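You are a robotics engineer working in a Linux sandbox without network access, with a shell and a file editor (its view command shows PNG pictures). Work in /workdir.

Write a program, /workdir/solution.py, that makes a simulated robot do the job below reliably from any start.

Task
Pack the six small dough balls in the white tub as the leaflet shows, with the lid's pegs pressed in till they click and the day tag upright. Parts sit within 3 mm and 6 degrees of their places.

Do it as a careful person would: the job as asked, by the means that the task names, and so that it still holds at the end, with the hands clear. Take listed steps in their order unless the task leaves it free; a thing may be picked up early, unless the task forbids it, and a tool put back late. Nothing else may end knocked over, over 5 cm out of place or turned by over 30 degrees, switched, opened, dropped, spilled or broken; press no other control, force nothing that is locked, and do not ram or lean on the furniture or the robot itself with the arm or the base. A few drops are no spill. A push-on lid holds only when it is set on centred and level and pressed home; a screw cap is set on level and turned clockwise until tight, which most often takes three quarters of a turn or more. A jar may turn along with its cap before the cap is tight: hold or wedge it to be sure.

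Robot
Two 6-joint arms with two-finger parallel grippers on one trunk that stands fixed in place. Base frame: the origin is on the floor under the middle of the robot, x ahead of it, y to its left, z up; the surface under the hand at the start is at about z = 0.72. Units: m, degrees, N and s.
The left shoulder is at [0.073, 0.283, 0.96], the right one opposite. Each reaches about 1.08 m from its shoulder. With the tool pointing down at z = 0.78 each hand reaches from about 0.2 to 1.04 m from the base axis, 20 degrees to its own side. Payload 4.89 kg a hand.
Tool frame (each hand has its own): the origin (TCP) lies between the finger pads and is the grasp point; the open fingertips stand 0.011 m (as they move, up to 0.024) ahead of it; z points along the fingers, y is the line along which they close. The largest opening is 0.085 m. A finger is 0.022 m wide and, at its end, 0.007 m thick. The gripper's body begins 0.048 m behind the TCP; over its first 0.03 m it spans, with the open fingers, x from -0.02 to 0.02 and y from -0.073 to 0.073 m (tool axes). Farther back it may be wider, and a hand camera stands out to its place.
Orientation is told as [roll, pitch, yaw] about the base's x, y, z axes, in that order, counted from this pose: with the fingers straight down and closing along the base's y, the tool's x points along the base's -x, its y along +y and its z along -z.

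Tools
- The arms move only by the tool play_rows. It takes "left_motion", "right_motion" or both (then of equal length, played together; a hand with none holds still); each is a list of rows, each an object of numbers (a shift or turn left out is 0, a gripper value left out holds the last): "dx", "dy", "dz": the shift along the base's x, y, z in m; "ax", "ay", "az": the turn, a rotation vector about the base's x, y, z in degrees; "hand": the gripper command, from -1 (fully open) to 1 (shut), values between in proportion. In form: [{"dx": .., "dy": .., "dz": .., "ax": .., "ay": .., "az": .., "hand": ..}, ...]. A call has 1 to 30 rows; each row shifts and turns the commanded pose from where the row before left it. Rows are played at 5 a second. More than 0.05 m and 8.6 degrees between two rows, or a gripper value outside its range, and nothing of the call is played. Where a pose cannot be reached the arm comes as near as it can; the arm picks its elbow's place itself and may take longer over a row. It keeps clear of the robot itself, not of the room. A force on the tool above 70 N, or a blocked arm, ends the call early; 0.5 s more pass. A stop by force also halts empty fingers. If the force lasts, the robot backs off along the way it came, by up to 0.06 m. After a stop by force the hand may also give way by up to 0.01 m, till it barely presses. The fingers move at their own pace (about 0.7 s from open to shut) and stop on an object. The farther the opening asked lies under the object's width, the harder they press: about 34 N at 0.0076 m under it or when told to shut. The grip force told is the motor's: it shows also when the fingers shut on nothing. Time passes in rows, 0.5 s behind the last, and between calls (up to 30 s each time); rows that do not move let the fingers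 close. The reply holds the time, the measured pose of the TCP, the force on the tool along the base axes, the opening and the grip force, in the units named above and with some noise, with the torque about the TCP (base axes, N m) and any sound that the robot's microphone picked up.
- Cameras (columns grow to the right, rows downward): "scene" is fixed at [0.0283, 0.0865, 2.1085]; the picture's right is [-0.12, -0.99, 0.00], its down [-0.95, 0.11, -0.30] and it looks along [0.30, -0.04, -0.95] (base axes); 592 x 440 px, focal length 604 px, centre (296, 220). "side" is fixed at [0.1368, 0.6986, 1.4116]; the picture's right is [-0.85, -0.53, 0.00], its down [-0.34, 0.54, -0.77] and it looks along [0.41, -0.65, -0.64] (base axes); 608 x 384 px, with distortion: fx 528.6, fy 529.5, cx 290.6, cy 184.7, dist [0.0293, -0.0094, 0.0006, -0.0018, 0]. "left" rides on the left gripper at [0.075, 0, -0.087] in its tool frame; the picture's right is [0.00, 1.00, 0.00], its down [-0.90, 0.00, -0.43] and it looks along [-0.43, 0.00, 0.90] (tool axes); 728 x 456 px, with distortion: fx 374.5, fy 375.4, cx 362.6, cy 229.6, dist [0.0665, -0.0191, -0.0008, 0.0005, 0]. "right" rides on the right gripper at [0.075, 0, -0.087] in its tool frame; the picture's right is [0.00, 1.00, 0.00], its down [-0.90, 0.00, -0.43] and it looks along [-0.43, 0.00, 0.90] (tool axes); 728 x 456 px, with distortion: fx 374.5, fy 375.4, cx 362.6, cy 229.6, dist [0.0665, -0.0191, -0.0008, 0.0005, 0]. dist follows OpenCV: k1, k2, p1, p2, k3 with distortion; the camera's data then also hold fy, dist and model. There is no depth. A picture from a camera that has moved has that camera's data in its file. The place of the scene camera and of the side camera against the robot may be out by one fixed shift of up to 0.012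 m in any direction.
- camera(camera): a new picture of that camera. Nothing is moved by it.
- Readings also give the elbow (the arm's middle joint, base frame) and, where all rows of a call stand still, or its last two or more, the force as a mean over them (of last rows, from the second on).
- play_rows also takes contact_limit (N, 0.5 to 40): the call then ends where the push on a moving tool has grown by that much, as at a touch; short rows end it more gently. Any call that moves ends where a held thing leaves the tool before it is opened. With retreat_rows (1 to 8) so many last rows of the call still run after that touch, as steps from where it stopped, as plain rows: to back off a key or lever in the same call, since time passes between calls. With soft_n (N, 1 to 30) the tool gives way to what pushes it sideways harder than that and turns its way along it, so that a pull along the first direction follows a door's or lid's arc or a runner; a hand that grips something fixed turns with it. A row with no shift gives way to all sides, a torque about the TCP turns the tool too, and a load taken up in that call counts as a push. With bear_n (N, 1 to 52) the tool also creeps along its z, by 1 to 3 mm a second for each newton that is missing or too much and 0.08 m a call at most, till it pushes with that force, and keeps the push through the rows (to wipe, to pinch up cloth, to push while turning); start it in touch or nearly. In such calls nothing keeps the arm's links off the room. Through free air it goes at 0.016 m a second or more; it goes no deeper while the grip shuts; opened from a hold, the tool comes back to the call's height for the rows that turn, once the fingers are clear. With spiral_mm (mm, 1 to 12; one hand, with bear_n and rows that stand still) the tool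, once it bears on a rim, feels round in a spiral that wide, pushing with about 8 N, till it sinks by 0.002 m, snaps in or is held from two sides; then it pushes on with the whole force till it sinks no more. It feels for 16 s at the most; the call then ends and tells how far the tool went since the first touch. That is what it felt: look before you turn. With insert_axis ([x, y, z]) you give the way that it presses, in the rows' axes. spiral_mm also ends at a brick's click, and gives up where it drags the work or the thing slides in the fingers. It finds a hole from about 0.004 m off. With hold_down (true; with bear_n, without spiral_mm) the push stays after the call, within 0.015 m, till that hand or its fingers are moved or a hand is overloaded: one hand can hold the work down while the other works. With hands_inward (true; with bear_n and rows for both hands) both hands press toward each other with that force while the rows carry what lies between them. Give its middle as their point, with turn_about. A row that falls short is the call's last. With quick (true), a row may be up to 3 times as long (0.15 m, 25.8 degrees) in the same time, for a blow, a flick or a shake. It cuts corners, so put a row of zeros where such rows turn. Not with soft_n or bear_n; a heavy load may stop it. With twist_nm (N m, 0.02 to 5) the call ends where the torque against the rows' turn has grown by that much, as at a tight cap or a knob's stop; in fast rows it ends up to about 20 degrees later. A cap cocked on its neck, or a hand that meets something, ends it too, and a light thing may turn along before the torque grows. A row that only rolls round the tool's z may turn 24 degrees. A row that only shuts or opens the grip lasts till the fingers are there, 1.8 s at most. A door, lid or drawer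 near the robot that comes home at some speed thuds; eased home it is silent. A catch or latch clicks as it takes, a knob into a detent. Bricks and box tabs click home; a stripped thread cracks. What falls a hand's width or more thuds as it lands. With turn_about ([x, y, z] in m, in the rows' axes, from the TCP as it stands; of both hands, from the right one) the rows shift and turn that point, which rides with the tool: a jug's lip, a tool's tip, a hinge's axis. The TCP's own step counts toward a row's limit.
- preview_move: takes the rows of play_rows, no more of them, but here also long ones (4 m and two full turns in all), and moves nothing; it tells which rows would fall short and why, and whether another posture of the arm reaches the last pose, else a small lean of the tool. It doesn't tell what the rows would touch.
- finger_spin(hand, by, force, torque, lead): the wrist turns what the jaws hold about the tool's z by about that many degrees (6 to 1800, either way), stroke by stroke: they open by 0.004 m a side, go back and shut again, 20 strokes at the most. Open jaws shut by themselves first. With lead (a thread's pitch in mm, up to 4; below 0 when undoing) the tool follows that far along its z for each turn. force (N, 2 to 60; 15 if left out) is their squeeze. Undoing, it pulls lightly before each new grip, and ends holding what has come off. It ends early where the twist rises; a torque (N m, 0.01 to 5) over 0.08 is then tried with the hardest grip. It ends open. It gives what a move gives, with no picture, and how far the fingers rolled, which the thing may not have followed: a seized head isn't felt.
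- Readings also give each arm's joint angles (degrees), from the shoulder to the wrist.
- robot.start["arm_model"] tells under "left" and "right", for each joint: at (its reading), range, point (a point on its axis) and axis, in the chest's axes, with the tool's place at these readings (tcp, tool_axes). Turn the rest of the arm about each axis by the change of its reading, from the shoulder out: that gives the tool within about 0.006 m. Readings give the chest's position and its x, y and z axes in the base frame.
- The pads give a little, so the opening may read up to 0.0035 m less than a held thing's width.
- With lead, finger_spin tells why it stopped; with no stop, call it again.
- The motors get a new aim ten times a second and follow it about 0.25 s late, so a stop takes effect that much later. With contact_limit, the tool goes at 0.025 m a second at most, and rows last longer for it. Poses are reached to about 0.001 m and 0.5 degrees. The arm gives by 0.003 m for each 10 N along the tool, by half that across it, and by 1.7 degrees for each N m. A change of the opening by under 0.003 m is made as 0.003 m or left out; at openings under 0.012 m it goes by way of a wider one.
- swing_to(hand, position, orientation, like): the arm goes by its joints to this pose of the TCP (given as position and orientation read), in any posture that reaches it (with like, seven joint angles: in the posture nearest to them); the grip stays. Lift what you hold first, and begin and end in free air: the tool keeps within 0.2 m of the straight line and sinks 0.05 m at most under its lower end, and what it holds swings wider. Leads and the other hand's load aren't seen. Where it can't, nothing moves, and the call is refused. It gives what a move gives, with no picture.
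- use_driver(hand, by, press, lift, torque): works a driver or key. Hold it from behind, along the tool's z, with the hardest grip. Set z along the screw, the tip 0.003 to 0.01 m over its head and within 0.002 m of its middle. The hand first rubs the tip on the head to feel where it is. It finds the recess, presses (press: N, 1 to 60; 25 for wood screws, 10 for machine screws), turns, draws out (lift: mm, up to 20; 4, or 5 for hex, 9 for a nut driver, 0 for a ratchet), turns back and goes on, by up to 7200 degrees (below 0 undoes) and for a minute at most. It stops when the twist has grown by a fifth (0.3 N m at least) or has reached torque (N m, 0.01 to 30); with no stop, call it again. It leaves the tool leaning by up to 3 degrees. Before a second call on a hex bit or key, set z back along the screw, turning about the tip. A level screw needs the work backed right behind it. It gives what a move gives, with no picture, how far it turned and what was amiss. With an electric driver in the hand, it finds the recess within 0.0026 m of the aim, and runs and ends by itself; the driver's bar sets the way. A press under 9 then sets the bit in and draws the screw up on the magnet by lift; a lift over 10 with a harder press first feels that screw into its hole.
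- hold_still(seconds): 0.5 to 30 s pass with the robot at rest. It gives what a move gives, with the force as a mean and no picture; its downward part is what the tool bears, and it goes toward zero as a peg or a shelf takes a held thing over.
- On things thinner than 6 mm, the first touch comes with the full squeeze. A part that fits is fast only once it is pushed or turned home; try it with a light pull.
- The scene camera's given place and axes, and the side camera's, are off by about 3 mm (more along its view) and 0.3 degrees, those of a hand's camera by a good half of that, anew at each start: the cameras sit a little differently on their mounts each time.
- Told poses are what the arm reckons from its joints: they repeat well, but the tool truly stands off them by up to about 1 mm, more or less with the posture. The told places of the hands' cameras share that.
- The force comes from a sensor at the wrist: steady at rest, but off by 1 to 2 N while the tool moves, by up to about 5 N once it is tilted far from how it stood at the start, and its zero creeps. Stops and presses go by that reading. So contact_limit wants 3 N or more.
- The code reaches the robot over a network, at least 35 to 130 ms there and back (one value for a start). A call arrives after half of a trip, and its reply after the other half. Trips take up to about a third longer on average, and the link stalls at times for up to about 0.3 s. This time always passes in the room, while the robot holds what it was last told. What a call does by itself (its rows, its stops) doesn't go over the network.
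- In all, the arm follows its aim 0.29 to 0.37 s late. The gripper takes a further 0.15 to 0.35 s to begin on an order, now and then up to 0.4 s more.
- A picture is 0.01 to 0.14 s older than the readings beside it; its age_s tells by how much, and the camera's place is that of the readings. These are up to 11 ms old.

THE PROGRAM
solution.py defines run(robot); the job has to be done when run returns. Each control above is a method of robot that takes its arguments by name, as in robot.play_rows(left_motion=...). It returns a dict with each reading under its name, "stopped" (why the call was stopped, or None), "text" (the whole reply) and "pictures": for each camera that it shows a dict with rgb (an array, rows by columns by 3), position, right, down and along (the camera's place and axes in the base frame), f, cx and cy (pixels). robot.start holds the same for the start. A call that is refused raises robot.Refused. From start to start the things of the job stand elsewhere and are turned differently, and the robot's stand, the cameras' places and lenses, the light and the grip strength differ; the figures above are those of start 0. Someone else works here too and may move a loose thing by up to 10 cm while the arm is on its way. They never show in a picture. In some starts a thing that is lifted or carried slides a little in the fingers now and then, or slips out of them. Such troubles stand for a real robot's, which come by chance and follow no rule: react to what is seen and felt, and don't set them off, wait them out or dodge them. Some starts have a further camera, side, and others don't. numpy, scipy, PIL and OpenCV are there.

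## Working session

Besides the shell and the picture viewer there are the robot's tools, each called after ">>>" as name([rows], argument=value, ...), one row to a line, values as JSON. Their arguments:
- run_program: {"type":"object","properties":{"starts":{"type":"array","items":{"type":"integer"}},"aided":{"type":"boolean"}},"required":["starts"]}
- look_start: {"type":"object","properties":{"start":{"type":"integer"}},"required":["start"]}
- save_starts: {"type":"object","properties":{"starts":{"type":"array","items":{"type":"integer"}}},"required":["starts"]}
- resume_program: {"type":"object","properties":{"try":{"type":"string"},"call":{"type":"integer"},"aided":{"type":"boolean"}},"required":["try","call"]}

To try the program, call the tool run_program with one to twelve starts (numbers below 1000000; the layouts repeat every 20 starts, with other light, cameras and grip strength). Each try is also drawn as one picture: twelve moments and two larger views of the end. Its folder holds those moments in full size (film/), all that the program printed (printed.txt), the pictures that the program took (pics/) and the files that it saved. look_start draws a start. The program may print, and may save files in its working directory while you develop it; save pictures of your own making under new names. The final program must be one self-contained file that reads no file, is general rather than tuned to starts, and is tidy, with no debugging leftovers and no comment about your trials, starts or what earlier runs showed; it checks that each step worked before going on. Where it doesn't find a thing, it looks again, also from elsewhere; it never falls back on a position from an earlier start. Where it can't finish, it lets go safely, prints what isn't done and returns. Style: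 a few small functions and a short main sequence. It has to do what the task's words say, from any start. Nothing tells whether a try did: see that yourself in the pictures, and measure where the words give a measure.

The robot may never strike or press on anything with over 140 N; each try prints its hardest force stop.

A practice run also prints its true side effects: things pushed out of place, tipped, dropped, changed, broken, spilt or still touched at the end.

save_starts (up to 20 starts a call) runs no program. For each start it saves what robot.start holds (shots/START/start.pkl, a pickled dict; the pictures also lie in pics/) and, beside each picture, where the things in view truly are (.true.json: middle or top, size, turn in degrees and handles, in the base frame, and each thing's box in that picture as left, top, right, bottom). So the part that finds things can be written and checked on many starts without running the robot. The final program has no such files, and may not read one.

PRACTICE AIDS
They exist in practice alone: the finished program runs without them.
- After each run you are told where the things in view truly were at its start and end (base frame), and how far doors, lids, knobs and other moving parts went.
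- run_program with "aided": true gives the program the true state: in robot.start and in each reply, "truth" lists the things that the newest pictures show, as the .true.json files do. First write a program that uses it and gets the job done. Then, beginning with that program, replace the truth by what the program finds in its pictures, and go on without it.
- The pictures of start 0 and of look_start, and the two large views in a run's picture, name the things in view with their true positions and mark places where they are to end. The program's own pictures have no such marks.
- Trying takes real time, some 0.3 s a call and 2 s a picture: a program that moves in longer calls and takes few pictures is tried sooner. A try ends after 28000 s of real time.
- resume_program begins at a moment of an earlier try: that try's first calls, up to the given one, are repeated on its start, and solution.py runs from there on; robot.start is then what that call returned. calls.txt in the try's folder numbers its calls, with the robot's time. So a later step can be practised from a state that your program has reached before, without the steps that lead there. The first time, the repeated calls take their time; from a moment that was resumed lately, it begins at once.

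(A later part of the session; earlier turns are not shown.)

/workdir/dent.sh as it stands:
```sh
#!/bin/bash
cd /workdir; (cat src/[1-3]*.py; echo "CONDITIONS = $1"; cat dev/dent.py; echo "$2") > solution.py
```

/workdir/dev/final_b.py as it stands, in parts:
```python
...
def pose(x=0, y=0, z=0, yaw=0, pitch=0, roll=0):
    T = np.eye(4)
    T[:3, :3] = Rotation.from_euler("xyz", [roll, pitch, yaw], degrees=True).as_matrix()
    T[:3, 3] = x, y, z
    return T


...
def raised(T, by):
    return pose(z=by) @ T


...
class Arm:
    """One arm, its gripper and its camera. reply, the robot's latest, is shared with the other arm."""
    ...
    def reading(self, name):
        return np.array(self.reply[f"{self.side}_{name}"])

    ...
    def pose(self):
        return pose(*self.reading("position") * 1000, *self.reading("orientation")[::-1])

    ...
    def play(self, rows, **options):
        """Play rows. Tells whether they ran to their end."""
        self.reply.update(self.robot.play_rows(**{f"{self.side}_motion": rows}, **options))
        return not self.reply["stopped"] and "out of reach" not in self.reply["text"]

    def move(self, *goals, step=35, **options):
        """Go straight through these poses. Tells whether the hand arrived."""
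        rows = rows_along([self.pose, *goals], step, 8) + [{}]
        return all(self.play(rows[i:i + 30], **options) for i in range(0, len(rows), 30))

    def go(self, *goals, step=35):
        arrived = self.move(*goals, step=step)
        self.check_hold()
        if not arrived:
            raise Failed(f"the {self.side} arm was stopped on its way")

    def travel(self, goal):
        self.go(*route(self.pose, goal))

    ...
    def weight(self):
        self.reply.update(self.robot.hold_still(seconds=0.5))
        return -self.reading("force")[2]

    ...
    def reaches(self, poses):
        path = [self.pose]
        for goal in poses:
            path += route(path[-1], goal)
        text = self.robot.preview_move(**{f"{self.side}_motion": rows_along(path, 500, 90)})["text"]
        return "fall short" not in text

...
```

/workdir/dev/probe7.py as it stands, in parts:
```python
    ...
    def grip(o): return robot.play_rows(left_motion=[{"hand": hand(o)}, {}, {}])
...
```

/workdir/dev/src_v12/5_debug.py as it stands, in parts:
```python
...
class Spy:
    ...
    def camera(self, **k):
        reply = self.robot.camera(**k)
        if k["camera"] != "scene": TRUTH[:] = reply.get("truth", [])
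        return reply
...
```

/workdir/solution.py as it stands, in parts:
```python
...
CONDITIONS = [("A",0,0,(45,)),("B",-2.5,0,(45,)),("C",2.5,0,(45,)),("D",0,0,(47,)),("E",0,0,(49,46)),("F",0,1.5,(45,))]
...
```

>>> run_program(starts=[313,227,310,319,312,317], aided=true)

```text
start 313: the program ran to its end; ended at 90 s after 68 calls; force stops 0; side effects: none; picture: runs/063_start313/film.png
truly, at the start (base frame, m): white dough tub middle [0.471, -0.096, 0.746], turned -94.0 degrees; long divider middle [0.319, -0.072, 0.743], turned -77.0 degrees; short divider middle [0.284, -0.08, 0.743], turned -77.0 degrees; short divider middle [0.249, -0.088, 0.743], turned -77.0 degrees; small dough ball middle [0.348, 0.225, 0.741], turned 82.0 degrees; small dough ball middle [0.336, 0.146, 0.741], turned 132.0 degrees; small dough ball middle [0.427, 0.214, 0.741], turned -178.0 degrees; small dough ball middle [0.416, 0.135, 0.741], turned -128.0 degrees; small dough ball middle [0.506, 0.202, 0.741], turned -78.0 degrees; small dough ball middle [0.495, 0.123, 0.741], turned -28.0 degrees; blue tub lid middle [0.441, -0.341, 0.736], turned -2.0 degrees; yellow day tag middle [0.262, -0.35, 0.748], turned -87.0 degrees; red locking peg middle [0.257, -0.253, 0.741], turned 93.0 degrees; red locking peg middle [0.26, -0.296, 0.741], turned 93.0 degrees; leaflet middle [0.728, -0.147, 0.841], turned -90.0 degrees; oiled steel tray middle [0.421, 0.174, 0.724], turned -98.0 degrees
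truly, at the end (base frame, m): white dough tub middle [0.471, -0.096, 0.746], turned -94.0 degrees; long divider middle [0.319, -0.072, 0.743], turned -77.0 degrees; short divider middle [0.284, -0.08, 0.743], turned -77.0 degrees; short divider middle [0.249, -0.088, 0.743], turned -77.0 degrees; small dough ball middle [0.347, 0.225, 0.741], turned 81.0 degrees; small dough ball middle [0.336, 0.146, 0.741], turned 132.0 degrees; small dough ball middle [0.428, 0.214, 0.741], turned -179.0 degrees; small dough ball middle [0.416, 0.137, 0.741], turned -134.0 degrees; small dough ball middle [0.507, 0.201, 0.741], turned -78.0 degrees; small dough ball middle [0.495, 0.123, 0.741], turned -28.0 degrees; blue tub lid middle [0.441, -0.341, 0.736], turned -2.0 degrees; yellow day tag middle [0.262, -0.35, 0.748], turned -87.0 degrees; red locking peg middle [0.257, -0.253, 0.741], turned 93.0 degrees; red locking peg middle [0.26, -0.296, 0.741], turned 93.0 degrees; oiled steel tray middle [0.421, 0.174, 0.724], turned -98.0 degrees; leaflet middle [0.728, -0.147, 0.841], turned -90.0 degrees
R B ball0 z14.5 dent 0.0 : 44.4/5.3/5.4 up 44.4/3.8/-0.9
R C ball1 z19.1 dent -0.7 : 45.6/2.7/1.6 up 45.6/2.7/-1.0
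R A ball2 z17.5 dent 0.0 : 44.4/4.8/2.7 up 44.4/4.8/-1.0
R F ball3 z15.8 dent 2.7 : 48.8/5.6/2.6! up 45.6/0.0/0.2
R D ball4 z16.7 dent -0.3 : 47.6/1.7/2.4 up 47.2/1.0/-0.8
R E ball5 z16.9 dent 0.0 : 48.4/1.3/1.3 45.6/4.1/3.1 up 45.6/3.1/-0.8

start 227: the program ran to its end; ended at 87 s after 68 calls; force stops 0; side effects: none; picture: runs/063_start227/film.png
truly, at the start (base frame, m): white dough tub middle [0.606, -0.145, 0.746], turned -99.0 degrees; long divider middle [0.446, -0.129, 0.743], turned -92.0 degrees; short divider middle [0.41, -0.128, 0.743], turned -92.0 degrees; short divider middle [0.374, -0.127, 0.743], turned -92.0 degrees; small dough ball middle [0.519, 0.186, 0.741], turned 78.0 degrees; small dough ball middle [0.502, 0.108, 0.741], turned 128.0 degrees; small dough ball middle [0.597, 0.169, 0.741], turned 178.0 degrees; small dough ball middle [0.58, 0.091, 0.741], turned -132.0 degrees; small dough ball middle [0.675, 0.153, 0.741], turned -82.0 degrees; small dough ball middle [0.659, 0.075, 0.741], turned -32.0 degrees; blue tub lid middle [0.595, -0.39, 0.736], turned 0.0 degrees; yellow day tag middle [0.4, -0.404, 0.748], turned -88.0 degrees; red locking peg middle [0.397, -0.308, 0.741], turned 92.0 degrees; red locking peg middle [0.398, -0.351, 0.741], turned 92.0 degrees; brown takeaway box lid flap middle [0.64, -0.537, 0.721], turned to 0.0 degrees (shut 90.0, open 0.0); oiled steel tray middle [0.589, 0.13, 0.724], turned -102.0 degrees
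truly, at the end (base frame, m): white dough tub middle [0.606, -0.145, 0.746], turned -99.0 degrees; long divider middle [0.446, -0.129, 0.743], turned -92.0 degrees; short divider middle [0.41, -0.128, 0.743], turned -92.0 degrees; short divider middle [0.374, -0.127, 0.743], turned -92.0 degrees; small dough ball middle [0.52, 0.188, 0.741], turned 77.0 degrees; small dough ball middle [0.502, 0.108, 0.741], turned 133.0 degrees; small dough ball middle [0.596, 0.169, 0.741], turned 178.0 degrees; small dough ball middle [0.58, 0.091, 0.741], turned -132.0 degrees; small dough ball middle [0.675, 0.154, 0.741], turned -82.0 degrees; small dough ball middle [0.659, 0.075, 0.741], turned -32.0 degrees; blue tub lid middle [0.595, -0.39, 0.736], turned 0.0 degrees; yellow day tag middle [0.4, -0.404, 0.748], turned -88.0 degrees; red locking peg middle [0.397, -0.308, 0.741], turned 92.0 degrees; red locking peg middle [0.398, -0.351, 0.741], turned 92.0 degrees; oiled steel tray middle [0.589, 0.13, 0.724], turned -102.0 degrees; leaflet middle [0.902, -0.121, 0.841], turned -79.0 degrees
truly, parts that move: brown takeaway box lid flap turns from 90 (shut) to 0 (open) degrees: 0 at the start, 0 to 0 on the way, 0 at the end
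R F ball0 z17.2 dent 0.0 : 43.7/4.8/2.9 up 43.7/4.1/-0.8
R A ball1 z16.7 dent 1.9 : 46.5/1.2/0.4! up 45.3/0.1/-0.5
R C ball2 z18.7 dent 0.0 : 45.9/3.7/0.0 up 45.9/3.5/-1.1
R B ball3 z14.1 dent 0.5 : 45.9/3.1/2.5 up 45.9/2.3/-0.9
R D ball4 z16.4 dent 0.4 : 47.7/2.2/1.9 up 47.1/2.0/-0.7
R E ball5 z17.1 dent 0.0 : 49.3/0.7/0.0! 45.6/3.7/2.2 up 45.6/3.4/-1.1

start 310: the program ran to its end; ended at 93 s after 68 calls; force stops 0; side effects: none; picture: runs/063_start310/film.png
truly, at the start (base frame, m): white dough tub middle [0.45, 0.014, 0.746], turned -90.0 degrees; long divider middle [0.321, 0.037, 0.743], turned -81.0 degrees; short divider middle [0.285, 0.031, 0.743], turned -81.0 degrees; short divider middle [0.25, 0.025, 0.743], turned -81.0 degrees; small dough ball middle [0.36, 0.368, 0.741], turned 72.0 degrees; small dough ball middle [0.335, 0.292, 0.741], turned 122.0 degrees; small dough ball middle [0.436, 0.343, 0.741], turned 172.0 degrees; small dough ball middle [0.411, 0.267, 0.741], turned -138.0 degrees; small dough ball middle [0.512, 0.319, 0.741], turned -88.0 degrees; small dough ball middle [0.487, 0.243, 0.741], turned -38.0 degrees; blue tub lid middle [0.44, -0.223, 0.736], turned 0.0 degrees; yellow day tag middle [0.237, -0.236, 0.748], turned -87.0 degrees; red locking peg middle [0.233, -0.139, 0.741], turned 93.0 degrees; red locking peg middle [0.235, -0.182, 0.741], turned 93.0 degrees; oiled steel tray middle [0.424, 0.305, 0.724], turned -108.0 degrees; leaflet middle [0.739, 0.011, 0.841], turned -94.0 degrees
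truly, at the end (base frame, m): white dough tub middle [0.45, 0.014, 0.746], turned -90.0 degrees; long divider middle [0.321, 0.037, 0.743], turned -81.0 degrees; short divider middle [0.285, 0.031, 0.743], turned -81.0 degrees; short divider middle [0.25, 0.025, 0.743], turned -81.0 degrees; small dough ball middle [0.361, 0.37, 0.741], turned 72.0 degrees; small dough ball middle [0.335, 0.292, 0.741], turned 122.0 degrees; small dough ball middle [0.435, 0.343, 0.741], turned 171.0 degrees; small dough ball middle [0.411, 0.267, 0.741], turned -137.0 degrees; small dough ball middle [0.512, 0.319, 0.741], turned -87.0 degrees; small dough ball middle [0.487, 0.243, 0.741], turned -38.0 degrees; blue tub lid middle [0.44, -0.223, 0.736], turned 0.0 degrees; yellow day tag middle [0.237, -0.236, 0.748], turned -87.0 degrees; red locking peg middle [0.233, -0.139, 0.741], turned 93.0 degrees; red locking peg middle [0.235, -0.182, 0.741], turned 93.0 degrees; oiled steel tray middle [0.424, 0.305, 0.724], turned -108.0 degrees; divider rack middle [0.285, 0.031, 0.729], turned -81.0 degrees
R F ball0 z16.3 dent 37.2 : 46.4/2.2/2.6 up 46.4/1.8/-1.1
R D ball1 z16.5 dent 0.0 : 48.0/2.1/2.0 up 48.0/1.3/-0.9
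R B ball2 z14.4 dent 0.0 : 46.1/2.8/2.6 up 46.1/2.7/-1.3
R A ball3 z16.7 dent 0.0 : 44.8/0.0/0.3 up 46.1/1.9/-1.4
R E ball4 z16.4 dent 0.0 : 49.3/1.3/1.6 47.4/2.0/1.3 up 47.4/2.1/-0.8
R C ball5 z19.2 dent 0.6 : 46.1/3.1/1.1 up 46.1/2.5/-1.5

start 319: the program ran to its end; ended at 89 s after 68 calls; force stops 0; side effects: none; picture: runs/063_start319/film.png
truly, at the start (base frame, m): white dough tub middle [0.64, 0.056, 0.746], turned -93.0 degrees; long divider middle [0.467, 0.026, 0.743], turned -75.0 degrees; short divider middle [0.432, 0.017, 0.743], turned -75.0 degrees; short divider middle [0.398, 0.008, 0.743], turned -75.0 degrees; small dough ball middle [0.444, 0.354, 0.741], turned 89.0 degrees; small dough ball middle [0.442, 0.274, 0.741], turned 139.0 degrees; small dough ball middle [0.524, 0.353, 0.741], turned -171.0 degrees; small dough ball middle [0.522, 0.273, 0.741], turned -121.0 degrees; small dough ball middle [0.604, 0.351, 0.741], turned -71.0 degrees; small dough ball middle [0.602, 0.271, 0.741], turned -21.0 degrees; blue tub lid middle [0.593, -0.18, 0.736], turned 2.0 degrees; yellow day tag middle [0.411, -0.219, 0.748], turned -95.0 degrees; red locking peg middle [0.419, -0.122, 0.741], turned 85.0 degrees; red locking peg middle [0.415, -0.165, 0.741], turned 85.0 degrees; peg holder middle [0.414, -0.177, 0.729], turned -95.0 degrees; brown takeaway box lid flap middle [0.64, -0.337, 0.721], turned to 0.0 degrees (shut 90.0, open 0.0)
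truly, at the end (base frame, m): white dough tub middle [0.64, 0.056, 0.746], turned -93.0 degrees; long divider middle [0.467, 0.026, 0.743], turned -75.0 degrees; short divider middle [0.432, 0.017, 0.743], turned -75.0 degrees; short divider middle [0.398, 0.008, 0.743], turned -75.0 degrees; small dough ball middle [0.444, 0.354, 0.741], turned 89.0 degrees; small dough ball middle [0.442, 0.274, 0.741], turned 138.0 degrees; small dough ball middle [0.524, 0.355, 0.741], turned -171.0 degrees; small dough ball middle [0.523, 0.273, 0.741], turned -122.0 degrees; small dough ball middle [0.603, 0.351, 0.741], turned -72.0 degrees; small dough ball middle [0.602, 0.271, 0.741], turned -21.0 degrees; blue tub lid middle [0.593, -0.18, 0.736], turned 2.0 degrees; yellow day tag middle [0.411, -0.219, 0.748], turned -95.0 degrees; red locking peg middle [0.419, -0.122, 0.741], turned 85.0 degrees; red locking peg middle [0.415, -0.165, 0.741], turned 85.0 degrees; oiled steel tray middle [0.523, 0.313, 0.724], turned -91.0 degrees; divider rack middle [0.432, 0.017, 0.729], turned -75.0 degrees
truly, parts that move: brown takeaway box lid flap turns from 90 (shut) to 0 (open) degrees: 0 at the start, 0 to 0 on the way, 0 at the end
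R B ball0 z14.2 dent 0.7 : 46.4/2.7/1.8 up 46.4/2.6/-0.5
R D ball1 z16.9 dent -0.1 : 47.5/1.5/1.5 up 47.5/1.6/-0.9
R F ball2 z16.1 dent -0.4 : 46.4/2.8/2.0 up 46.4/2.5/-1.1
R C ball3 z19.2 dent -0.3 : 46.1/3.3/1.3 up 46.1/3.5/-0.8
R A ball4 z16.7 dent 0.2 : 46.1/3.6/2.6 up 45.7/2.8/-0.3
R E ball5 z16.5 dent 0.8 : 48.2/1.9/1.2 46.4/3.5/3.5 up 46.4/2.5/-0.8

start 312: the program ran to its end; ended at 90 s after 68 calls; force stops 0; side effects: db ball1 broken; picture: runs/063_start312/film.png
truly, at the start (base frame, m): white dough tub middle [0.484, -0.004, 0.746], turned -94.0 degrees; long divider middle [0.355, -0.01, 0.743], turned -91.0 degrees; short divider middle [0.319, -0.009, 0.743], turned -91.0 degrees; short divider middle [0.283, -0.009, 0.743], turned -91.0 degrees; small dough ball middle [0.335, 0.311, 0.741], turned 106.0 degrees; small dough ball middle [0.357, 0.234, 0.741], turned 156.0 degrees; small dough ball middle [0.412, 0.332, 0.741], turned -154.0 degrees; small dough ball middle [0.434, 0.255, 0.741], turned -104.0 degrees; small dough ball middle [0.489, 0.354, 0.741], turned -54.0 degrees; small dough ball middle [0.511, 0.277, 0.741], turned -4.0 degrees; blue tub lid middle [0.445, -0.24, 0.736], turned 0.0 degrees; yellow day tag middle [0.26, -0.267, 0.748], turned -77.0 degrees; red locking peg middle [0.239, -0.173, 0.741], turned 103.0 degrees; red locking peg middle [0.248, -0.215, 0.741], turned 103.0 degrees; rice dough plug middle [0.575, 0.645, 0.737], turned 90.0 degrees; oiled steel tray middle [0.423, 0.294, 0.724], turned -74.0 degrees
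truly, at the end (base frame, m): white dough tub middle [0.484, -0.004, 0.746], turned -94.0 degrees; long divider middle [0.355, -0.01, 0.743], turned -91.0 degrees; short divider middle [0.319, -0.009, 0.743], turned -91.0 degrees; short divider middle [0.283, -0.009, 0.743], turned -91.0 degrees; small dough ball middle [0.336, 0.311, 0.741], turned 105.0 degrees; small dough ball middle [0.357, 0.236, 0.739], turned 155.0 degrees; small dough ball middle [0.412, 0.332, 0.741], turned -154.0 degrees; small dough ball middle [0.434, 0.255, 0.741], turned -105.0 degrees; small dough ball middle [0.491, 0.355, 0.741], turned -54.0 degrees; small dough ball middle [0.511, 0.276, 0.741], turned -5.0 degrees; blue tub lid middle [0.445, -0.24, 0.736], turned 0.0 degrees; yellow day tag middle [0.26, -0.267, 0.748], turned -77.0 degrees; red locking peg middle [0.239, -0.173, 0.741], turned 103.0 degrees; red locking peg middle [0.248, -0.215, 0.741], turned 103.0 degrees; oiled steel tray middle [0.423, 0.293, 0.724], turned -74.0 degrees; divider rack middle [0.319, -0.009, 0.729], turned -91.0 degrees
R E ball0 z16.7 dent -0.4 : 49.1/0.1/0.7! 46.4/2.3/2.5 up 46.0/1.9/-0.8
R A ball1 z17.6 dent 2.1 : 48.0/3.2/7.3 up 44.5/0.5/1.1
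R D ball2 z16.5 dent 0.0 : 48.0/2.0/0.8 up 48.0/1.9/-0.6
R B ball3 z14.1 dent 0.6 : 46.0/2.3/2.7 up 45.6/2.0/-0.7
R F ball4 z17.0 dent 1.4 : 46.0/3.6/4.0 up 46.0/2.6/-1.2
R C ball5 z17.9 dent 0.4 : 46.4/3.1/0.0 up 46.4/2.7/-0.4

start 317: the program ran to its end; ended at 77 s after 58 calls; force stops 0; side effects: none; picture: runs/063_start317/film.png
truly, at the start (base frame, m): white dough tub middle [0.534, 0.04, 0.746], turned -89.0 degrees; long divider middle [0.373, 0.041, 0.743], turned -82.0 degrees; short divider middle [0.338, 0.036, 0.743], turned -82.0 degrees; short divider middle [0.302, 0.03, 0.743], turned -82.0 degrees; small dough ball middle [0.352, 0.421, 0.741], turned 66.0 degrees; small dough ball middle [0.32, 0.348, 0.741], turned 116.0 degrees; small dough ball middle [0.426, 0.389, 0.741], turned 166.0 degrees; small dough ball middle [0.394, 0.316, 0.741], turned -144.0 degrees; small dough ball middle [0.499, 0.357, 0.741], turned -94.0 degrees; small dough ball middle [0.467, 0.284, 0.741], turned -44.0 degrees; blue tub lid middle [0.495, -0.19, 0.736], turned 0.0 degrees; yellow day tag middle [0.307, -0.219, 0.748], turned -81.0 degrees; red locking peg middle [0.292, -0.123, 0.741], turned 99.0 degrees; red locking peg middle [0.298, -0.166, 0.741], turned 99.0 degrees; oiled steel tray middle [0.41, 0.353, 0.724], turned -114.0 degrees; rice dough plug middle [0.625, 0.695, 0.737], turned 90.0 degrees
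truly, at the end (base frame, m): white dough tub middle [0.534, 0.04, 0.746], turned -89.0 degrees; long divider middle [0.373, 0.041, 0.743], turned -82.0 degrees; short divider middle [0.338, 0.036, 0.743], turned -82.0 degrees; short divider middle [0.302, 0.03, 0.743], turned -82.0 degrees; small dough ball middle [0.352, 0.421, 0.741], turned 67.0 degrees; small dough ball middle [0.32, 0.348, 0.741], turned 116.0 degrees; small dough ball middle [0.426, 0.389, 0.741], turned 166.0 degrees; small dough ball middle [0.393, 0.316, 0.741], turned -143.0 degrees; small dough ball middle [0.5, 0.358, 0.741], turned -94.0 degrees; small dough ball middle [0.467, 0.284, 0.741], turned -44.0 degrees; blue tub lid middle [0.495, -0.19, 0.736], turned 0.0 degrees; yellow day tag middle [0.307, -0.219, 0.748], turned -81.0 degrees; red locking peg middle [0.292, -0.123, 0.741], turned 99.0 degrees; red locking peg middle [0.298, -0.166, 0.741], turned 99.0 degrees; oiled steel tray middle [0.41, 0.353, 0.724], turned -114.0 degrees; divider rack middle [0.338, 0.036, 0.729], turned -82.0 degrees
R A ball0 z17.0 dent -0.7 : 46.1/3.3/2.2! up 46.1/2.7/-1.0
R B ball2 z14.4 dent -0.5 : 45.6/2.4/2.8 up 45.6/2.4/-0.7
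R D ball3 z16.1 dent 0.6 : 48.0/0.9/-0.4! up 48.0/1.4/-0.9
R F ball4 z16.9 dent 0.7 : 46.1/3.8/2.9 up 46.1/2.6/-0.9
R E ball5 z17.0 dent -0.3 : 48.8/0.8/1.1 46.1/2.4/2.0 up 45.6/2.7/-0.5
```

```bash
cd /workdir && cat > dev/dent.py <<'EOF'

def log(*a): pass
def travelled(a): pass
def note(*a): pass
def six(*a): return ""
def width(robot, side):
    rgb = robot.camera(camera=side)["pictures"][side]["rgb"].astype(float)
    crop = rgb[200:400, 230:500]
    warm = (crop[..., 0] - crop[..., 2]) / (crop[..., 0] + 20)
    level = 0.6 * np.median(warm[75:115, 110:155]) + 0.4 * np.median(warm[:, :][warm < np.percentile(warm, 30)])
    m = cv2.morphologyEx((warm > level - 0.04).astype(np.uint8), cv2.MORPH_OPEN, np.ones((5, 5), np.uint8))
    n, lab = cv2.connectedComponents(m)
    m = lab == lab[95, 133]
    rows = np.argsort(m[50:130].sum(1))[-7:] + 50
    return m[rows].sum(1).mean(), np.nonzero(m[rows])[1].mean() + 230 - 362.6
def run(robot):
    reply = dict(robot.start)
    balls = [np.array(t["centre"]) * 1000 for t in robot.start["truth"] if t["name"] == "small dough ball"]
    arm = Arm(robot, "left", reply)
    rng = np.random.default_rng(int(balls[0][0] * 10 + balls[0][1]) + SEED)
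    order = rng.permutation(len(CONDITIONS))
    def show(): return f"{arm.gap:.1f} {arm.reading('grip_force')} {arm.reading('force')[2]}"
    for i, c in enumerate(balls):
        name, dz, seq = CONDITIONS[order[i % len(order)]]
        for trial in range(TRIALS):
            hand = pose(c[0], c[1], c[2] + 16.3 + dz + rng.normal() * 0.5, rng.uniform(-60, 10)) @ pose(*rng.normal(size=2) * 0.5)
            if trial == 0:
                if not arm.reaches([hand]): break
                arm.travel(hand @ pose(z=50)); arm.grip(64); arm.go(hand, step=12)
            elif not arm.move(hand): break
            (before, off), out = width(robot, "left"), []
            for o in seq:
                out.append(close(arm, o, show))
            z = arm.pose[2, 3] - c[2]
            arm.move(raised(hand, 20), step=8); arm.weight(); up = show()
            arm.move(hand, step=8); arm.opening = 0; arm.grip(64)
            after, _ = width(robot, "left")
            dent = 52 * (1 - after / before)
            with open("dent.txt", "a") as f: print(name, i, trial, f"{z:.1f} {off * 52 / before:.1f} {before:.0f} {dent:.1f} :", up, ":", *out, file=f)
            if dent > 1.5: break
        arm.go(arm.pose @ pose(z=50))
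def close(arm, o, show):
    rows = [{"hand": 1 - o / 42.65}, {}, {}] if np.isscalar(o) else [{"hand": 1 - a / 42.65, "dz": b / 1000} for a, b in o] + [{}, {}]
    ok = arm.play(rows)
    return show() + (" ." if ok else " !")
EOF
./dent.sh '[("45",0,(45,)),("47",0,(47,)),("49-46",0,(49,46)),("50-47",0,(50,47)),("45hi",2.5,(45,)),("45lo",-2.5,(45,))]' 'TRIALS, SEED = 8, 0'
cat > dev/dents.py <<'EOF'
import sys, glob, collections, numpy as np
rows = collections.defaultdict(list)
for r in sys.argv[1:]:
    for f in sorted(glob.glob(f"/workdir/runs/{r}_*/dent.txt")):
        for l in open(f):
            w = l.split(); rows[w[0]].append((f.split("/")[-2], l.strip(), float(w[6]), float(w[9]), float(w[8]), "!" in l))
for k, v in sorted(rows.items()):
    d, F, g = (np.array([x[i] for x in v]) for i in (2, 3, 4))
    print(k, "n", len(v), "dent>1.5:", (d > 1.5).sum(), "dent>1:", (d > 1).sum(), "mean", d.mean().round(2), "stopped", sum(x[5] for x in v), "force pct", np.percentile(F, (0, 5, 25, 50, 95, 100)).round(1), "gap", np.median(g))
    for x in v:
        if x[2] > 1.5 or x[3] < 0.5: print("     ", x[0][4:], x[1])
EOF
```

```text
(no output)
```

>>> run_program(starts=[313,227,310,319,312,311,314,316], aided=true)

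```text
start 313: the program ran to its end; ended at 338 s after 263 calls; force stops 0; side effects: db ball4 broken; picture: runs/064_start313/film.png
truly, at the start (base frame, m): white dough tub middle [0.471, -0.096, 0.746], turned -94.0 degrees; long divider middle [0.319, -0.072, 0.743], turned -77.0 degrees; short divider middle [0.284, -0.08, 0.743], turned -77.0 degrees; short divider middle [0.249, -0.088, 0.743], turned -77.0 degrees; small dough ball middle [0.348, 0.225, 0.741], turned 82.0 degrees; small dough ball middle [0.336, 0.146, 0.741], turned 132.0 degrees; small dough ball middle [0.427, 0.214, 0.741], turned -178.0 degrees; small dough ball middle [0.416, 0.135, 0.741], turned -128.0 degrees; small dough ball middle [0.506, 0.202, 0.741], turned -78.0 degrees; small dough ball middle [0.495, 0.123, 0.741], turned -28.0 degrees; blue tub lid middle [0.441, -0.341, 0.736], turned -2.0 degrees; yellow day tag middle [0.262, -0.35, 0.748], turned -87.0 degrees; red locking peg middle [0.257, -0.253, 0.741], turned 93.0 degrees; red locking peg middle [0.26, -0.296, 0.741], turned 93.0 degrees; leaflet middle [0.728, -0.147, 0.841], turned -90.0 degrees; oiled steel tray middle [0.421, 0.174, 0.724], turned -98.0 degrees
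truly, at the end (base frame, m): white dough tub middle [0.471, -0.096, 0.746], turned -94.0 degrees; long divider middle [0.319, -0.072, 0.743], turned -77.0 degrees; short divider middle [0.284, -0.08, 0.743], turned -77.0 degrees; short divider middle [0.249, -0.088, 0.743], turned -77.0 degrees; small dough ball middle [0.347, 0.225, 0.741], turned 87.0 degrees; small dough ball middle [0.336, 0.146, 0.741], turned 132.0 degrees; small dough ball middle [0.427, 0.214, 0.741], turned 180.0 degrees; small dough ball middle [0.416, 0.137, 0.741], turned -128.0 degrees; small dough ball middle [0.504, 0.202, 0.741], turned -74.0 degrees; small dough ball middle [0.494, 0.124, 0.741], turned -30.0 degrees; blue tub lid middle [0.441, -0.341, 0.736], turned -2.0 degrees; yellow day tag middle [0.262, -0.35, 0.748], turned -87.0 degrees; red locking peg middle [0.257, -0.253, 0.741], turned 93.0 degrees; red locking peg middle [0.26, -0.296, 0.741], turned 93.0 degrees; oiled steel tray middle [0.422, 0.174, 0.724], turned -98.0 degrees; leaflet middle [0.728, -0.147, 0.841], turned -90.0 degrees

start 227: the program ran to its end; ended at 333 s after 266 calls; force stops 0; side effects: none; picture: runs/064_start227/film.png
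truly, at the start (base frame, m): white dough tub middle [0.606, -0.145, 0.746], turned -99.0 degrees; long divider middle [0.446, -0.129, 0.743], turned -92.0 degrees; short divider middle [0.41, -0.128, 0.743], turned -92.0 degrees; short divider middle [0.374, -0.127, 0.743], turned -92.0 degrees; small dough ball middle [0.519, 0.186, 0.741], turned 78.0 degrees; small dough ball middle [0.502, 0.108, 0.741], turned 128.0 degrees; small dough ball middle [0.597, 0.169, 0.741], turned 178.0 degrees; small dough ball middle [0.58, 0.091, 0.741], turned -132.0 degrees; small dough ball middle [0.675, 0.153, 0.741], turned -82.0 degrees; small dough ball middle [0.659, 0.075, 0.741], turned -32.0 degrees; blue tub lid middle [0.595, -0.39, 0.736], turned 0.0 degrees; yellow day tag middle [0.4, -0.404, 0.748], turned -88.0 degrees; red locking peg middle [0.397, -0.308, 0.741], turned 92.0 degrees; red locking peg middle [0.398, -0.351, 0.741], turned 92.0 degrees; brown takeaway box lid flap middle [0.64, -0.537, 0.721], turned to 0.0 degrees (shut 90.0, open 0.0); oiled steel tray middle [0.589, 0.13, 0.724], turned -102.0 degrees
truly, at the end (base frame, m): white dough tub middle [0.606, -0.145, 0.746], turned -99.0 degrees; long divider middle [0.446, -0.129, 0.743], turned -92.0 degrees; short divider middle [0.41, -0.128, 0.743], turned -92.0 degrees; short divider middle [0.374, -0.127, 0.743], turned -92.0 degrees; small dough ball middle [0.519, 0.186, 0.741], turned 77.0 degrees; small dough ball middle [0.501, 0.107, 0.741], turned 132.0 degrees; small dough ball middle [0.597, 0.169, 0.741], turned 179.0 degrees; small dough ball middle [0.579, 0.092, 0.741], turned -128.0 degrees; small dough ball middle [0.676, 0.153, 0.741], turned -78.0 degrees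; small dough ball middle [0.662, 0.076, 0.741], turned -32.0 degrees; blue tub lid middle [0.595, -0.39, 0.736], turned 0.0 degrees; yellow day tag middle [0.4, -0.404, 0.748], turned -88.0 degrees; red locking peg middle [0.397, -0.308, 0.741], turned 92.0 degrees; red locking peg middle [0.398, -0.351, 0.741], turned 92.0 degrees; oiled steel tray middle [0.589, 0.13, 0.724], turned -102.0 degrees; leaflet middle [0.902, -0.121, 0.841], turned -79.0 degrees
truly, parts that move: brown takeaway box lid flap turns from 90 (shut) to 0 (open) degrees: 0 at the start, 0 to 0 on the way, 0 at the end

start 310: the program ran to its end; ended at 384 s after 283 calls; force stops 0; side effects: none; picture: runs/064_start310/film.png
truly, at the start (base frame, m): white dough tub middle [0.45, 0.014, 0.746], turned -90.0 degrees; long divider middle [0.321, 0.037, 0.743], turned -81.0 degrees; short divider middle [0.285, 0.031, 0.743], turned -81.0 degrees; short divider middle [0.25, 0.025, 0.743], turned -81.0 degrees; small dough ball middle [0.36, 0.368, 0.741], turned 72.0 degrees; small dough ball middle [0.335, 0.292, 0.741], turned 122.0 degrees; small dough ball middle [0.436, 0.343, 0.741], turned 172.0 degrees; small dough ball middle [0.411, 0.267, 0.741], turned -138.0 degrees; small dough ball middle [0.512, 0.319, 0.741], turned -88.0 degrees; small dough ball middle [0.487, 0.243, 0.741], turned -38.0 degrees; blue tub lid middle [0.44, -0.223, 0.736], turned 0.0 degrees; yellow day tag middle [0.237, -0.236, 0.748], turned -87.0 degrees; red locking peg middle [0.233, -0.139, 0.741], turned 93.0 degrees; red locking peg middle [0.235, -0.182, 0.741], turned 93.0 degrees; oiled steel tray middle [0.424, 0.305, 0.724], turned -108.0 degrees; leaflet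 middle [0.739, 0.011, 0.841], turned -94.0 degrees
truly, at the end (base frame, m): white dough tub middle [0.45, 0.014, 0.746], turned -90.0 degrees; long divider middle [0.321, 0.037, 0.743], turned -81.0 degrees; short divider middle [0.285, 0.031, 0.743], turned -81.0 degrees; short divider middle [0.25, 0.025, 0.743], turned -81.0 degrees; small dough ball middle [0.361, 0.368, 0.741], turned 72.0 degrees; small dough ball middle [0.335, 0.292, 0.741], turned 118.0 degrees; small dough ball middle [0.438, 0.343, 0.741], turned 174.0 degrees; small dough ball middle [0.411, 0.267, 0.741], turned -134.0 degrees; small dough ball middle [0.513, 0.318, 0.741], turned -87.0 degrees; small dough ball middle [0.487, 0.242, 0.741], turned -39.0 degrees; blue tub lid middle [0.44, -0.223, 0.736], turned 0.0 degrees; yellow day tag middle [0.237, -0.236, 0.748], turned -87.0 degrees; red locking peg middle [0.233, -0.139, 0.741], turned 93.0 degrees; red locking peg middle [0.235, -0.182, 0.741], turned 93.0 degrees; oiled steel tray middle [0.424, 0.305, 0.724], turned -108.0 degrees; divider rack middle [0.285, 0.031, 0.729], turned -81.0 degrees

start 319: the program ran to its end; ended at 440 s after 347 calls; force stops 0; side effects: none; picture: runs/064_start319/film.png
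truly, at the start (base frame, m): white dough tub middle [0.64, 0.056, 0.746], turned -93.0 degrees; long divider middle [0.467, 0.026, 0.743], turned -75.0 degrees; short divider middle [0.432, 0.017, 0.743], turned -75.0 degrees; short divider middle [0.398, 0.008, 0.743], turned -75.0 degrees; small dough ball middle [0.444, 0.354, 0.741], turned 89.0 degrees; small dough ball middle [0.442, 0.274, 0.741], turned 139.0 degrees; small dough ball middle [0.524, 0.353, 0.741], turned -171.0 degrees; small dough ball middle [0.522, 0.273, 0.741], turned -121.0 degrees; small dough ball middle [0.604, 0.351, 0.741], turned -71.0 degrees; small dough ball middle [0.602, 0.271, 0.741], turned -21.0 degrees; blue tub lid middle [0.593, -0.18, 0.736], turned 2.0 degrees; yellow day tag middle [0.411, -0.219, 0.748], turned -95.0 degrees; red locking peg middle [0.419, -0.122, 0.741], turned 85.0 degrees; red locking peg middle [0.415, -0.165, 0.741], turned 85.0 degrees; peg holder middle [0.414, -0.177, 0.729], turned -95.0 degrees; brown takeaway box lid flap middle [0.64, -0.337, 0.721], turned to 0.0 degrees (shut 90.0, open 0.0)
truly, at the end (base frame, m): white dough tub middle [0.64, 0.056, 0.746], turned -93.0 degrees; long divider middle [0.467, 0.026, 0.743], turned -75.0 degrees; short divider middle [0.432, 0.017, 0.743], turned -75.0 degrees; short divider middle [0.398, 0.008, 0.743], turned -75.0 degrees; small dough ball middle [0.443, 0.354, 0.741], turned 89.0 degrees; small dough ball middle [0.441, 0.275, 0.741], turned 145.0 degrees; small dough ball middle [0.523, 0.355, 0.741], turned -169.0 degrees; small dough ball middle [0.522, 0.273, 0.741], turned -122.0 degrees; small dough ball middle [0.603, 0.352, 0.741], turned -72.0 degrees; small dough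 ball middle [0.603, 0.271, 0.741], turned -23.0 degrees; blue tub lid middle [0.593, -0.18, 0.736], turned 2.0 degrees; yellow day tag middle [0.411, -0.219, 0.748], turned -95.0 degrees; red locking peg middle [0.419, -0.122, 0.741], turned 85.0 degrees; red locking peg middle [0.415, -0.165, 0.741], turned 85.0 degrees; oiled steel tray middle [0.523, 0.313, 0.724], turned -91.0 degrees; divider rack middle [0.432, 0.017, 0.729], turned -75.0 degrees
truly, parts that move: brown takeaway box lid flap turns from 90 (shut) to 0 (open) degrees: 0 at the start, 0 to 0 on the way, 0 at the end

start 312: the program ran to its end; ended at 372 s after 312 calls; force stops 0; side effects: none; picture: runs/064_start312/film.png
truly, at the start (base frame, m): white dough tub middle [0.484, -0.004, 0.746], turned -94.0 degrees; long divider middle [0.355, -0.01, 0.743], turned -91.0 degrees; short divider middle [0.319, -0.009, 0.743], turned -91.0 degrees; short divider middle [0.283, -0.009, 0.743], turned -91.0 degrees; small dough ball middle [0.335, 0.311, 0.741], turned 106.0 degrees; small dough ball middle [0.357, 0.234, 0.741], turned 156.0 degrees; small dough ball middle [0.412, 0.332, 0.741], turned -154.0 degrees; small dough ball middle [0.434, 0.255, 0.741], turned -104.0 degrees; small dough ball middle [0.489, 0.354, 0.741], turned -54.0 degrees; small dough ball middle [0.511, 0.277, 0.741], turned -4.0 degrees; blue tub lid middle [0.445, -0.24, 0.736], turned 0.0 degrees; yellow day tag middle [0.26, -0.267, 0.748], turned -77.0 degrees; red locking peg middle [0.239, -0.173, 0.741], turned 103.0 degrees; red locking peg middle [0.248, -0.215, 0.741], turned 103.0 degrees; rice dough plug middle [0.575, 0.645, 0.737], turned 90.0 degrees; oiled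 steel tray middle [0.423, 0.294, 0.724], turned -74.0 degrees
truly, at the end (base frame, m): white dough tub middle [0.484, -0.004, 0.746], turned -94.0 degrees; long divider middle [0.355, -0.01, 0.743], turned -91.0 degrees; short divider middle [0.319, -0.009, 0.743], turned -91.0 degrees; short divider middle [0.283, -0.009, 0.743], turned -91.0 degrees; small dough ball middle [0.335, 0.309, 0.741], turned 100.0 degrees; small dough ball middle [0.357, 0.234, 0.741], turned 159.0 degrees; small dough ball middle [0.413, 0.332, 0.741], turned -153.0 degrees; small dough ball middle [0.437, 0.255, 0.741], turned -100.0 degrees; small dough ball middle [0.492, 0.35, 0.74], turned -51.0 degrees; small dough ball middle [0.513, 0.276, 0.741], turned -4.0 degrees; blue tub lid middle [0.445, -0.24, 0.736], turned 0.0 degrees; yellow day tag middle [0.26, -0.267, 0.748], turned -77.0 degrees; red locking peg middle [0.239, -0.173, 0.741], turned 103.0 degrees; red locking peg middle [0.248, -0.215, 0.741], turned 103.0 degrees; oiled steel tray middle [0.423, 0.294, 0.724], turned -74.0 degrees; divider rack middle [0.319, -0.009, 0.729], turned -91.0 degrees

start 311: the program ran to its end; ended at 414 s after 325 calls; force stops 0; side effects: none; picture: runs/064_start311/film.png
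truly, at the start (base frame, m): white dough tub middle [0.751, -0.048, 0.746], turned -87.0 degrees; long divider middle [0.618, -0.111, 0.743], turned -95.0 degrees; short divider middle [0.583, -0.108, 0.743], turned -95.0 degrees; short divider middle [0.547, -0.105, 0.743], turned -95.0 degrees; small dough ball middle [0.638, 0.252, 0.741], turned 89.0 degrees; small dough ball middle [0.637, 0.172, 0.741], turned 139.0 degrees; small dough ball middle [0.718, 0.251, 0.741], turned -171.0 degrees; small dough ball middle [0.717, 0.171, 0.741], turned -121.0 degrees; small dough ball middle [0.798, 0.25, 0.741], turned -71.0 degrees; small dough ball middle [0.797, 0.17, 0.741], turned -21.0 degrees; blue tub lid middle [0.741, -0.342, 0.736], turned 2.0 degrees; yellow day tag middle [0.537, -0.368, 0.748], turned -106.0 degrees; red locking peg middle [0.564, -0.274, 0.741], turned 74.0 degrees; red locking peg middle [0.552, -0.316, 0.741], turned 74.0 degrees; oiled steel tray middle [0.718, 0.211, 0.724], turned -91.0 degrees; divider rack middle [0.583, -0.108, 0.729], turned -95.0 degrees
truly, at the end (base frame, m): white dough tub middle [0.751, -0.048, 0.746], turned -87.0 degrees; long divider middle [0.618, -0.111, 0.743], turned -95.0 degrees; short divider middle [0.583, -0.108, 0.743], turned -95.0 degrees; short divider middle [0.547, -0.105, 0.743], turned -95.0 degrees; small dough ball middle [0.636, 0.251, 0.741], turned 90.0 degrees; small dough ball middle [0.637, 0.174, 0.741], turned 139.0 degrees; small dough ball middle [0.716, 0.252, 0.741], turned -170.0 degrees; small dough ball middle [0.718, 0.17, 0.741], turned -122.0 degrees; small dough ball middle [0.798, 0.251, 0.741], turned -75.0 degrees; small dough ball middle [0.797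, 0.17, 0.741], turned -20.0 degrees; blue tub lid middle [0.741, -0.342, 0.736], turned 2.0 degrees; yellow day tag middle [0.537, -0.368, 0.748], turned -106.0 degrees; red locking peg middle [0.564, -0.274, 0.741], turned 74.0 degrees; red locking peg middle [0.552, -0.316, 0.741], turned 74.0 degrees; oiled steel tray middle [0.718, 0.211, 0.724], turned -91.0 degrees; leaflet middle [1.02, -0.025, 0.841], turned -93.0 degrees

start 314: the program ran to its end; ended at 350 s after 275 calls; force stops 0; side effects: none; picture: runs/064_start314/film.png
truly, at the start (base frame, m): white dough tub middle [0.534, 0.003, 0.746], turned -92.0 degrees; long divider middle [0.404, -0.014, 0.743], turned -95.0 degrees; short divider middle [0.368, -0.011, 0.743], turned -95.0 degrees; short divider middle [0.332, -0.007, 0.743], turned -95.0 degrees; small dough ball middle [0.404, 0.316, 0.741], turned 83.0 degrees; small dough ball middle [0.395, 0.237, 0.741], turned 133.0 degrees; small dough ball middle [0.484, 0.306, 0.741], turned -177.0 degrees; small dough ball middle [0.474, 0.227, 0.741], turned -127.0 degrees; small dough ball middle [0.563, 0.297, 0.741], turned -77.0 degrees; small dough ball middle [0.553, 0.217, 0.741], turned -27.0 degrees; blue tub lid middle [0.535, -0.236, 0.736], turned 1.0 degrees; yellow day tag middle [0.291, -0.276, 0.748], turned -119.0 degrees; red locking peg middle [0.339, -0.191, 0.741], turned 61.0 degrees; red locking peg middle [0.318, -0.229, 0.741], turned 61.0 degrees; oiled steel tray middle [0.479, 0.267, 0.724], turned -97.0 degrees; divider rack middle [0.368, -0.011, 0.729], turned -95.0 degrees
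truly, at the end (base frame, m): white dough tub middle [0.534, 0.003, 0.746], turned -92.0 degrees; long divider middle [0.404, -0.014, 0.743], turned -95.0 degrees; short divider middle [0.368, -0.011, 0.743], turned -95.0 degrees; short divider middle [0.332, -0.007, 0.743], turned -95.0 degrees; small dough ball middle [0.404, 0.317, 0.741], turned 83.0 degrees; small dough ball middle [0.393, 0.238, 0.741], turned 137.0 degrees; small dough ball middle [0.483, 0.308, 0.741], turned -176.0 degrees; small dough ball middle [0.472, 0.228, 0.741], turned -125.0 degrees; small dough ball middle [0.564, 0.297, 0.741], turned -80.0 degrees; small dough ball middle [0.553, 0.216, 0.741], turned -26.0 degrees; blue tub lid middle [0.535, -0.236, 0.736], turned 1.0 degrees; yellow day tag middle [0.291, -0.276, 0.748], turned -119.0 degrees; red locking peg middle [0.339, -0.191, 0.741], turned 61.0 degrees; red locking peg middle [0.318, -0.229, 0.741], turned 61.0 degrees; oiled steel tray middle [0.479, 0.267, 0.724], turned -97.0 degrees; leaflet middle [0.765, 0.103, 0.841], turned -93.0 degrees

start 316: the program ran to its end; ended at 471 s after 368 calls; force stops 0; side effects: none; picture: runs/064_start316/film.png
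truly, at the start (base frame, m): white dough tub middle [0.593, 0.001, 0.746], turned -92.0 degrees; long divider middle [0.456, 0.002, 0.743], turned -89.0 degrees; short divider middle [0.42, 0.001, 0.743], turned -89.0 degrees; short divider middle [0.384, 0.0, 0.743], turned -89.0 degrees; small dough ball middle [0.469, 0.288, 0.741], turned 97.0 degrees; small dough ball middle [0.478, 0.208, 0.741], turned 147.0 degrees; small dough ball middle [0.548, 0.297, 0.741], turned -163.0 degrees; small dough ball middle [0.557, 0.218, 0.741], turned -113.0 degrees; small dough ball middle [0.628, 0.306, 0.741], turned -63.0 degrees; small dough ball middle [0.637, 0.227, 0.741], turned -13.0 degrees; blue tub lid middle [0.612, -0.243, 0.736], turned 4.0 degrees; yellow day tag middle [0.402, -0.265, 0.748], turned -106.0 degrees; red locking peg middle [0.429, -0.171, 0.741], turned 74.0 degrees; red locking peg middle [0.417, -0.213, 0.741], turned 74.0 degrees; peg holder middle [0.414, -0.224, 0.729], turned -106.0 degrees; oiled steel tray middle [0.553, 0.257, 0.724], turned -83.0 degrees
truly, at the end (base frame, m): white dough tub middle [0.593, 0.001, 0.746], turned -92.0 degrees; long divider middle [0.456, 0.002, 0.743], turned -89.0 degrees; short divider middle [0.42, 0.001, 0.743], turned -89.0 degrees; short divider middle [0.384, 0.0, 0.743], turned -89.0 degrees; small dough ball middle [0.469, 0.287, 0.741], turned 91.0 degrees; small dough ball middle [0.479, 0.208, 0.741], turned 150.0 degrees; small dough ball middle [0.547, 0.297, 0.741], turned -167.0 degrees; small dough ball middle [0.558, 0.218, 0.741], turned -118.0 degrees; small dough ball middle [0.627, 0.306, 0.741], turned -63.0 degrees; small dough ball middle [0.636, 0.228, 0.741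], turned -16.0 degrees; blue tub lid middle [0.612, -0.243, 0.736], turned 4.0 degrees; yellow day tag middle [0.402, -0.265, 0.748], turned -106.0 degrees; red locking peg middle [0.429, -0.171, 0.741], turned 74.0 degrees; red locking peg middle [0.417, -0.213, 0.741], turned 74.0 degrees; oiled steel tray middle [0.553, 0.257, 0.724], turned -83.0 degrees; leaflet middle [0.889, 0.1, 0.841], turned -72.0 degrees
```

```bash
cd /workdir && cp dev/final_b.py solution.py; python dev/dents.py 064
```

```text
45 n 41 dent>1.5: 5 dent>1: 7 mean 0.07 stopped 4 force pct [0.2 1.6 2.4 2.9 4.  4.3] gap 46.1
      start227 45 0 0 17.5 -2.2 147 1.6 : 45.3 1.9 -0.9 : 46.8 4.8 0.3 !
      start313 45 4 2 15.7 1.2 153 3.1 : 45.6 0.2 -0.9 : 45.6 0.3 -0.7 !
      start314 45 5 3 17.2 4.9 167 6.6 : 45.8 3.9 -1.2 : 46.5 4.1 2.5 .
      start316 45 4 4 16.5 5.2 172 4.6 : 46.0 3.0 -1.1 : 46.0 3.2 1.6 .
      start319 45 2 3 17.2 0.6 154 3.0 : 46.1 1.4 -0.7 : 39.2 0.1 0.1 !
45hi n 41 dent>1.5: 5 dent>1: 6 mean 0.49 stopped 9 force pct [0.1 2.  2.4 2.8 4.7 5.2] gap 46.0
      start227 45hi 2 3 19.1 3.9 161 5.3 : 44.0 4.7 -0.5 : 44.0 4.3 0.1 .
      start310 45hi 5 0 18.3 4.9 167 6.5 : 46.4 2.1 -0.6 : 48.6 9.3 0.8 !
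      start313 45hi 1 2 18.7 -1.4 156 3.2 : 45.2 0.1 -0.6 : 48.0 1.7 0.2 !
      start314 45hi 4 0 18.6 -2.0 145 1.8 : 45.8 2.8 -0.8 : 45.8 2.1 0.5 !
      start319 45hi 5 7 19.1 8.7 176 9.4 : 45.7 2.3 -1.3 : 45.7 2.2 0.5 !
45lo n 21 dent>1.5: 7 dent>1: 7 mean 1.17 stopped 2 force pct [0.  0.1 2.3 2.5 4.  4.1] gap 46.0
      start227 45lo 4 0 14.6 -2.1 152 3.8 : 45.6 0.0 -0.3 : 46.5 2.7 1.2 !
      start310 45lo 0 0 14.0 1.5 153 2.7 : 46.4 1.9 -1.4 : 46.4 1.7 2.0 .
      start311 45lo 2 2 15.8 0.8 155 2.3 : 46.0 1.7 -0.4 : 42.0 23.6 4.0 .
      start312 45lo 0 0 14.8 2.4 152 2.1 : 44.5 0.1 -0.5 : 46.8 2.5 3.4 .
      start313 45lo 3 2 13.9 -1.2 157 2.0 : 45.6 0.7 -1.0 : 45.2 0.7 -0.5 !
      start314 45lo 0 0 14.7 -1.8 150 2.1 : 45.8 2.3 -1.6 : 44.4 24.3 5.1 .
      start319 45lo 0 2 14.5 8.2 179 7.2 : 46.1 2.8 -1.3 : 46.1 3.5 2.5 .
47 n 58 dent>1.5: 3 dent>1: 5 mean 0.27 stopped 15 force pct [0.  0.1 1.2 1.6 2.7 3.6] gap 47.5
      start310 47 4 4 16.0 5.9 160 4.4 : 47.7 1.4 -0.4 : 47.7 1.4 1.9 .
      start312 47 4 2 16.3 6.9 198 -1.8 : 48.0 0.0 -0.5 : 42.0 11.3 3.5 .
      start312 47 4 4 17.9 6.6 172 4.5 : 47.2 0.0 -0.6 : 48.0 1.9 0.9 .
      start316 47 2 7 16.2 -0.0 158 1.6 : 46.8 0.1 -1.1 : 48.3 1.8 1.2 .
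      start319 47 1 7 16.8 2.0 152 0.7 : 47.2 0.0 -0.4 : 47.9 2.3 1.7 .
49-46 n 57 dent>1.5: 2 dent>1: 5 mean 0.35 stopped 14 force pct [0.1 1.3 2.  2.5 3.7 4.2] gap 46.5
      start227 49-46 5 4 15.6 -3.2 146 1.4 : 45.6 0.1 -0.4 : 49.3 1.3 0.9 . 46.8 6.9 1.1 !
      start312 49-46 2 4 17.0 7.5 176 8.3 : 46.0 1.4 -0.8 : 49.7 0.9 0.5 . 46.4 1.8 1.4 .
      start313 49-46 2 3 16.0 -1.6 153 2.7 : 46.4 1.0 -0.8 : 49.2 1.3 1.3 . 46.4 0.7 -0.4 !
50-47 n 54 dent>1.5: 4 dent>1: 7 mean 0.47 stopped 19 force pct [0.  0.1 1.3 1.9 3.3 3.8] gap 47.2
      start227 50-47 1 6 16.7 4.4 167 6.1 : 45.9 2.2 -1.1 : 49.9 1.1 0.6 . 46.5 3.2 3.3 .
      start310 50-47 3 2 16.7 0.1 149 0.7 : 46.7 0.1 0.1 : 50.6 0.5 -0.1 . 48.0 1.4 1.2 .
      start310 50-47 3 7 16.7 0.5 151 0.7 : 47.4 0.0 -0.1 : 49.9 0.6 -0.3 . 48.0 1.3 1.5 .
      start311 50-47 1 1 16.9 4.5 172 6.6 : 47.3 2.0 -1.0 : 50.4 0.3 -0.2 . 47.3 2.2 0.9 .
      start316 50-47 5 0 16.1 1.1 155 0.7 : 46.8 0.1 0.3 : 50.4 0.0 -0.1 . 48.3 0.2 0.1 !
      start316 50-47 5 3 16.7 -0.0 156 -7.8 : 46.4 0.0 -0.8 : 50.4 0.2 -1.0 ! 47.7 3.3 1.0 .
      start316 50-47 5 4 17.8 11.0 179 6.6 : 48.1 3.0 -1.3 : 50.4 1.2 0.4 . 48.1 2.8 0.5 .
      start319 50-47 4 7 16.7 5.7 199 10.7 : 47.5 2.0 -0.8 : 50.0 0.1 -0.6 ! 47.5 2.4 0.9 .
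```

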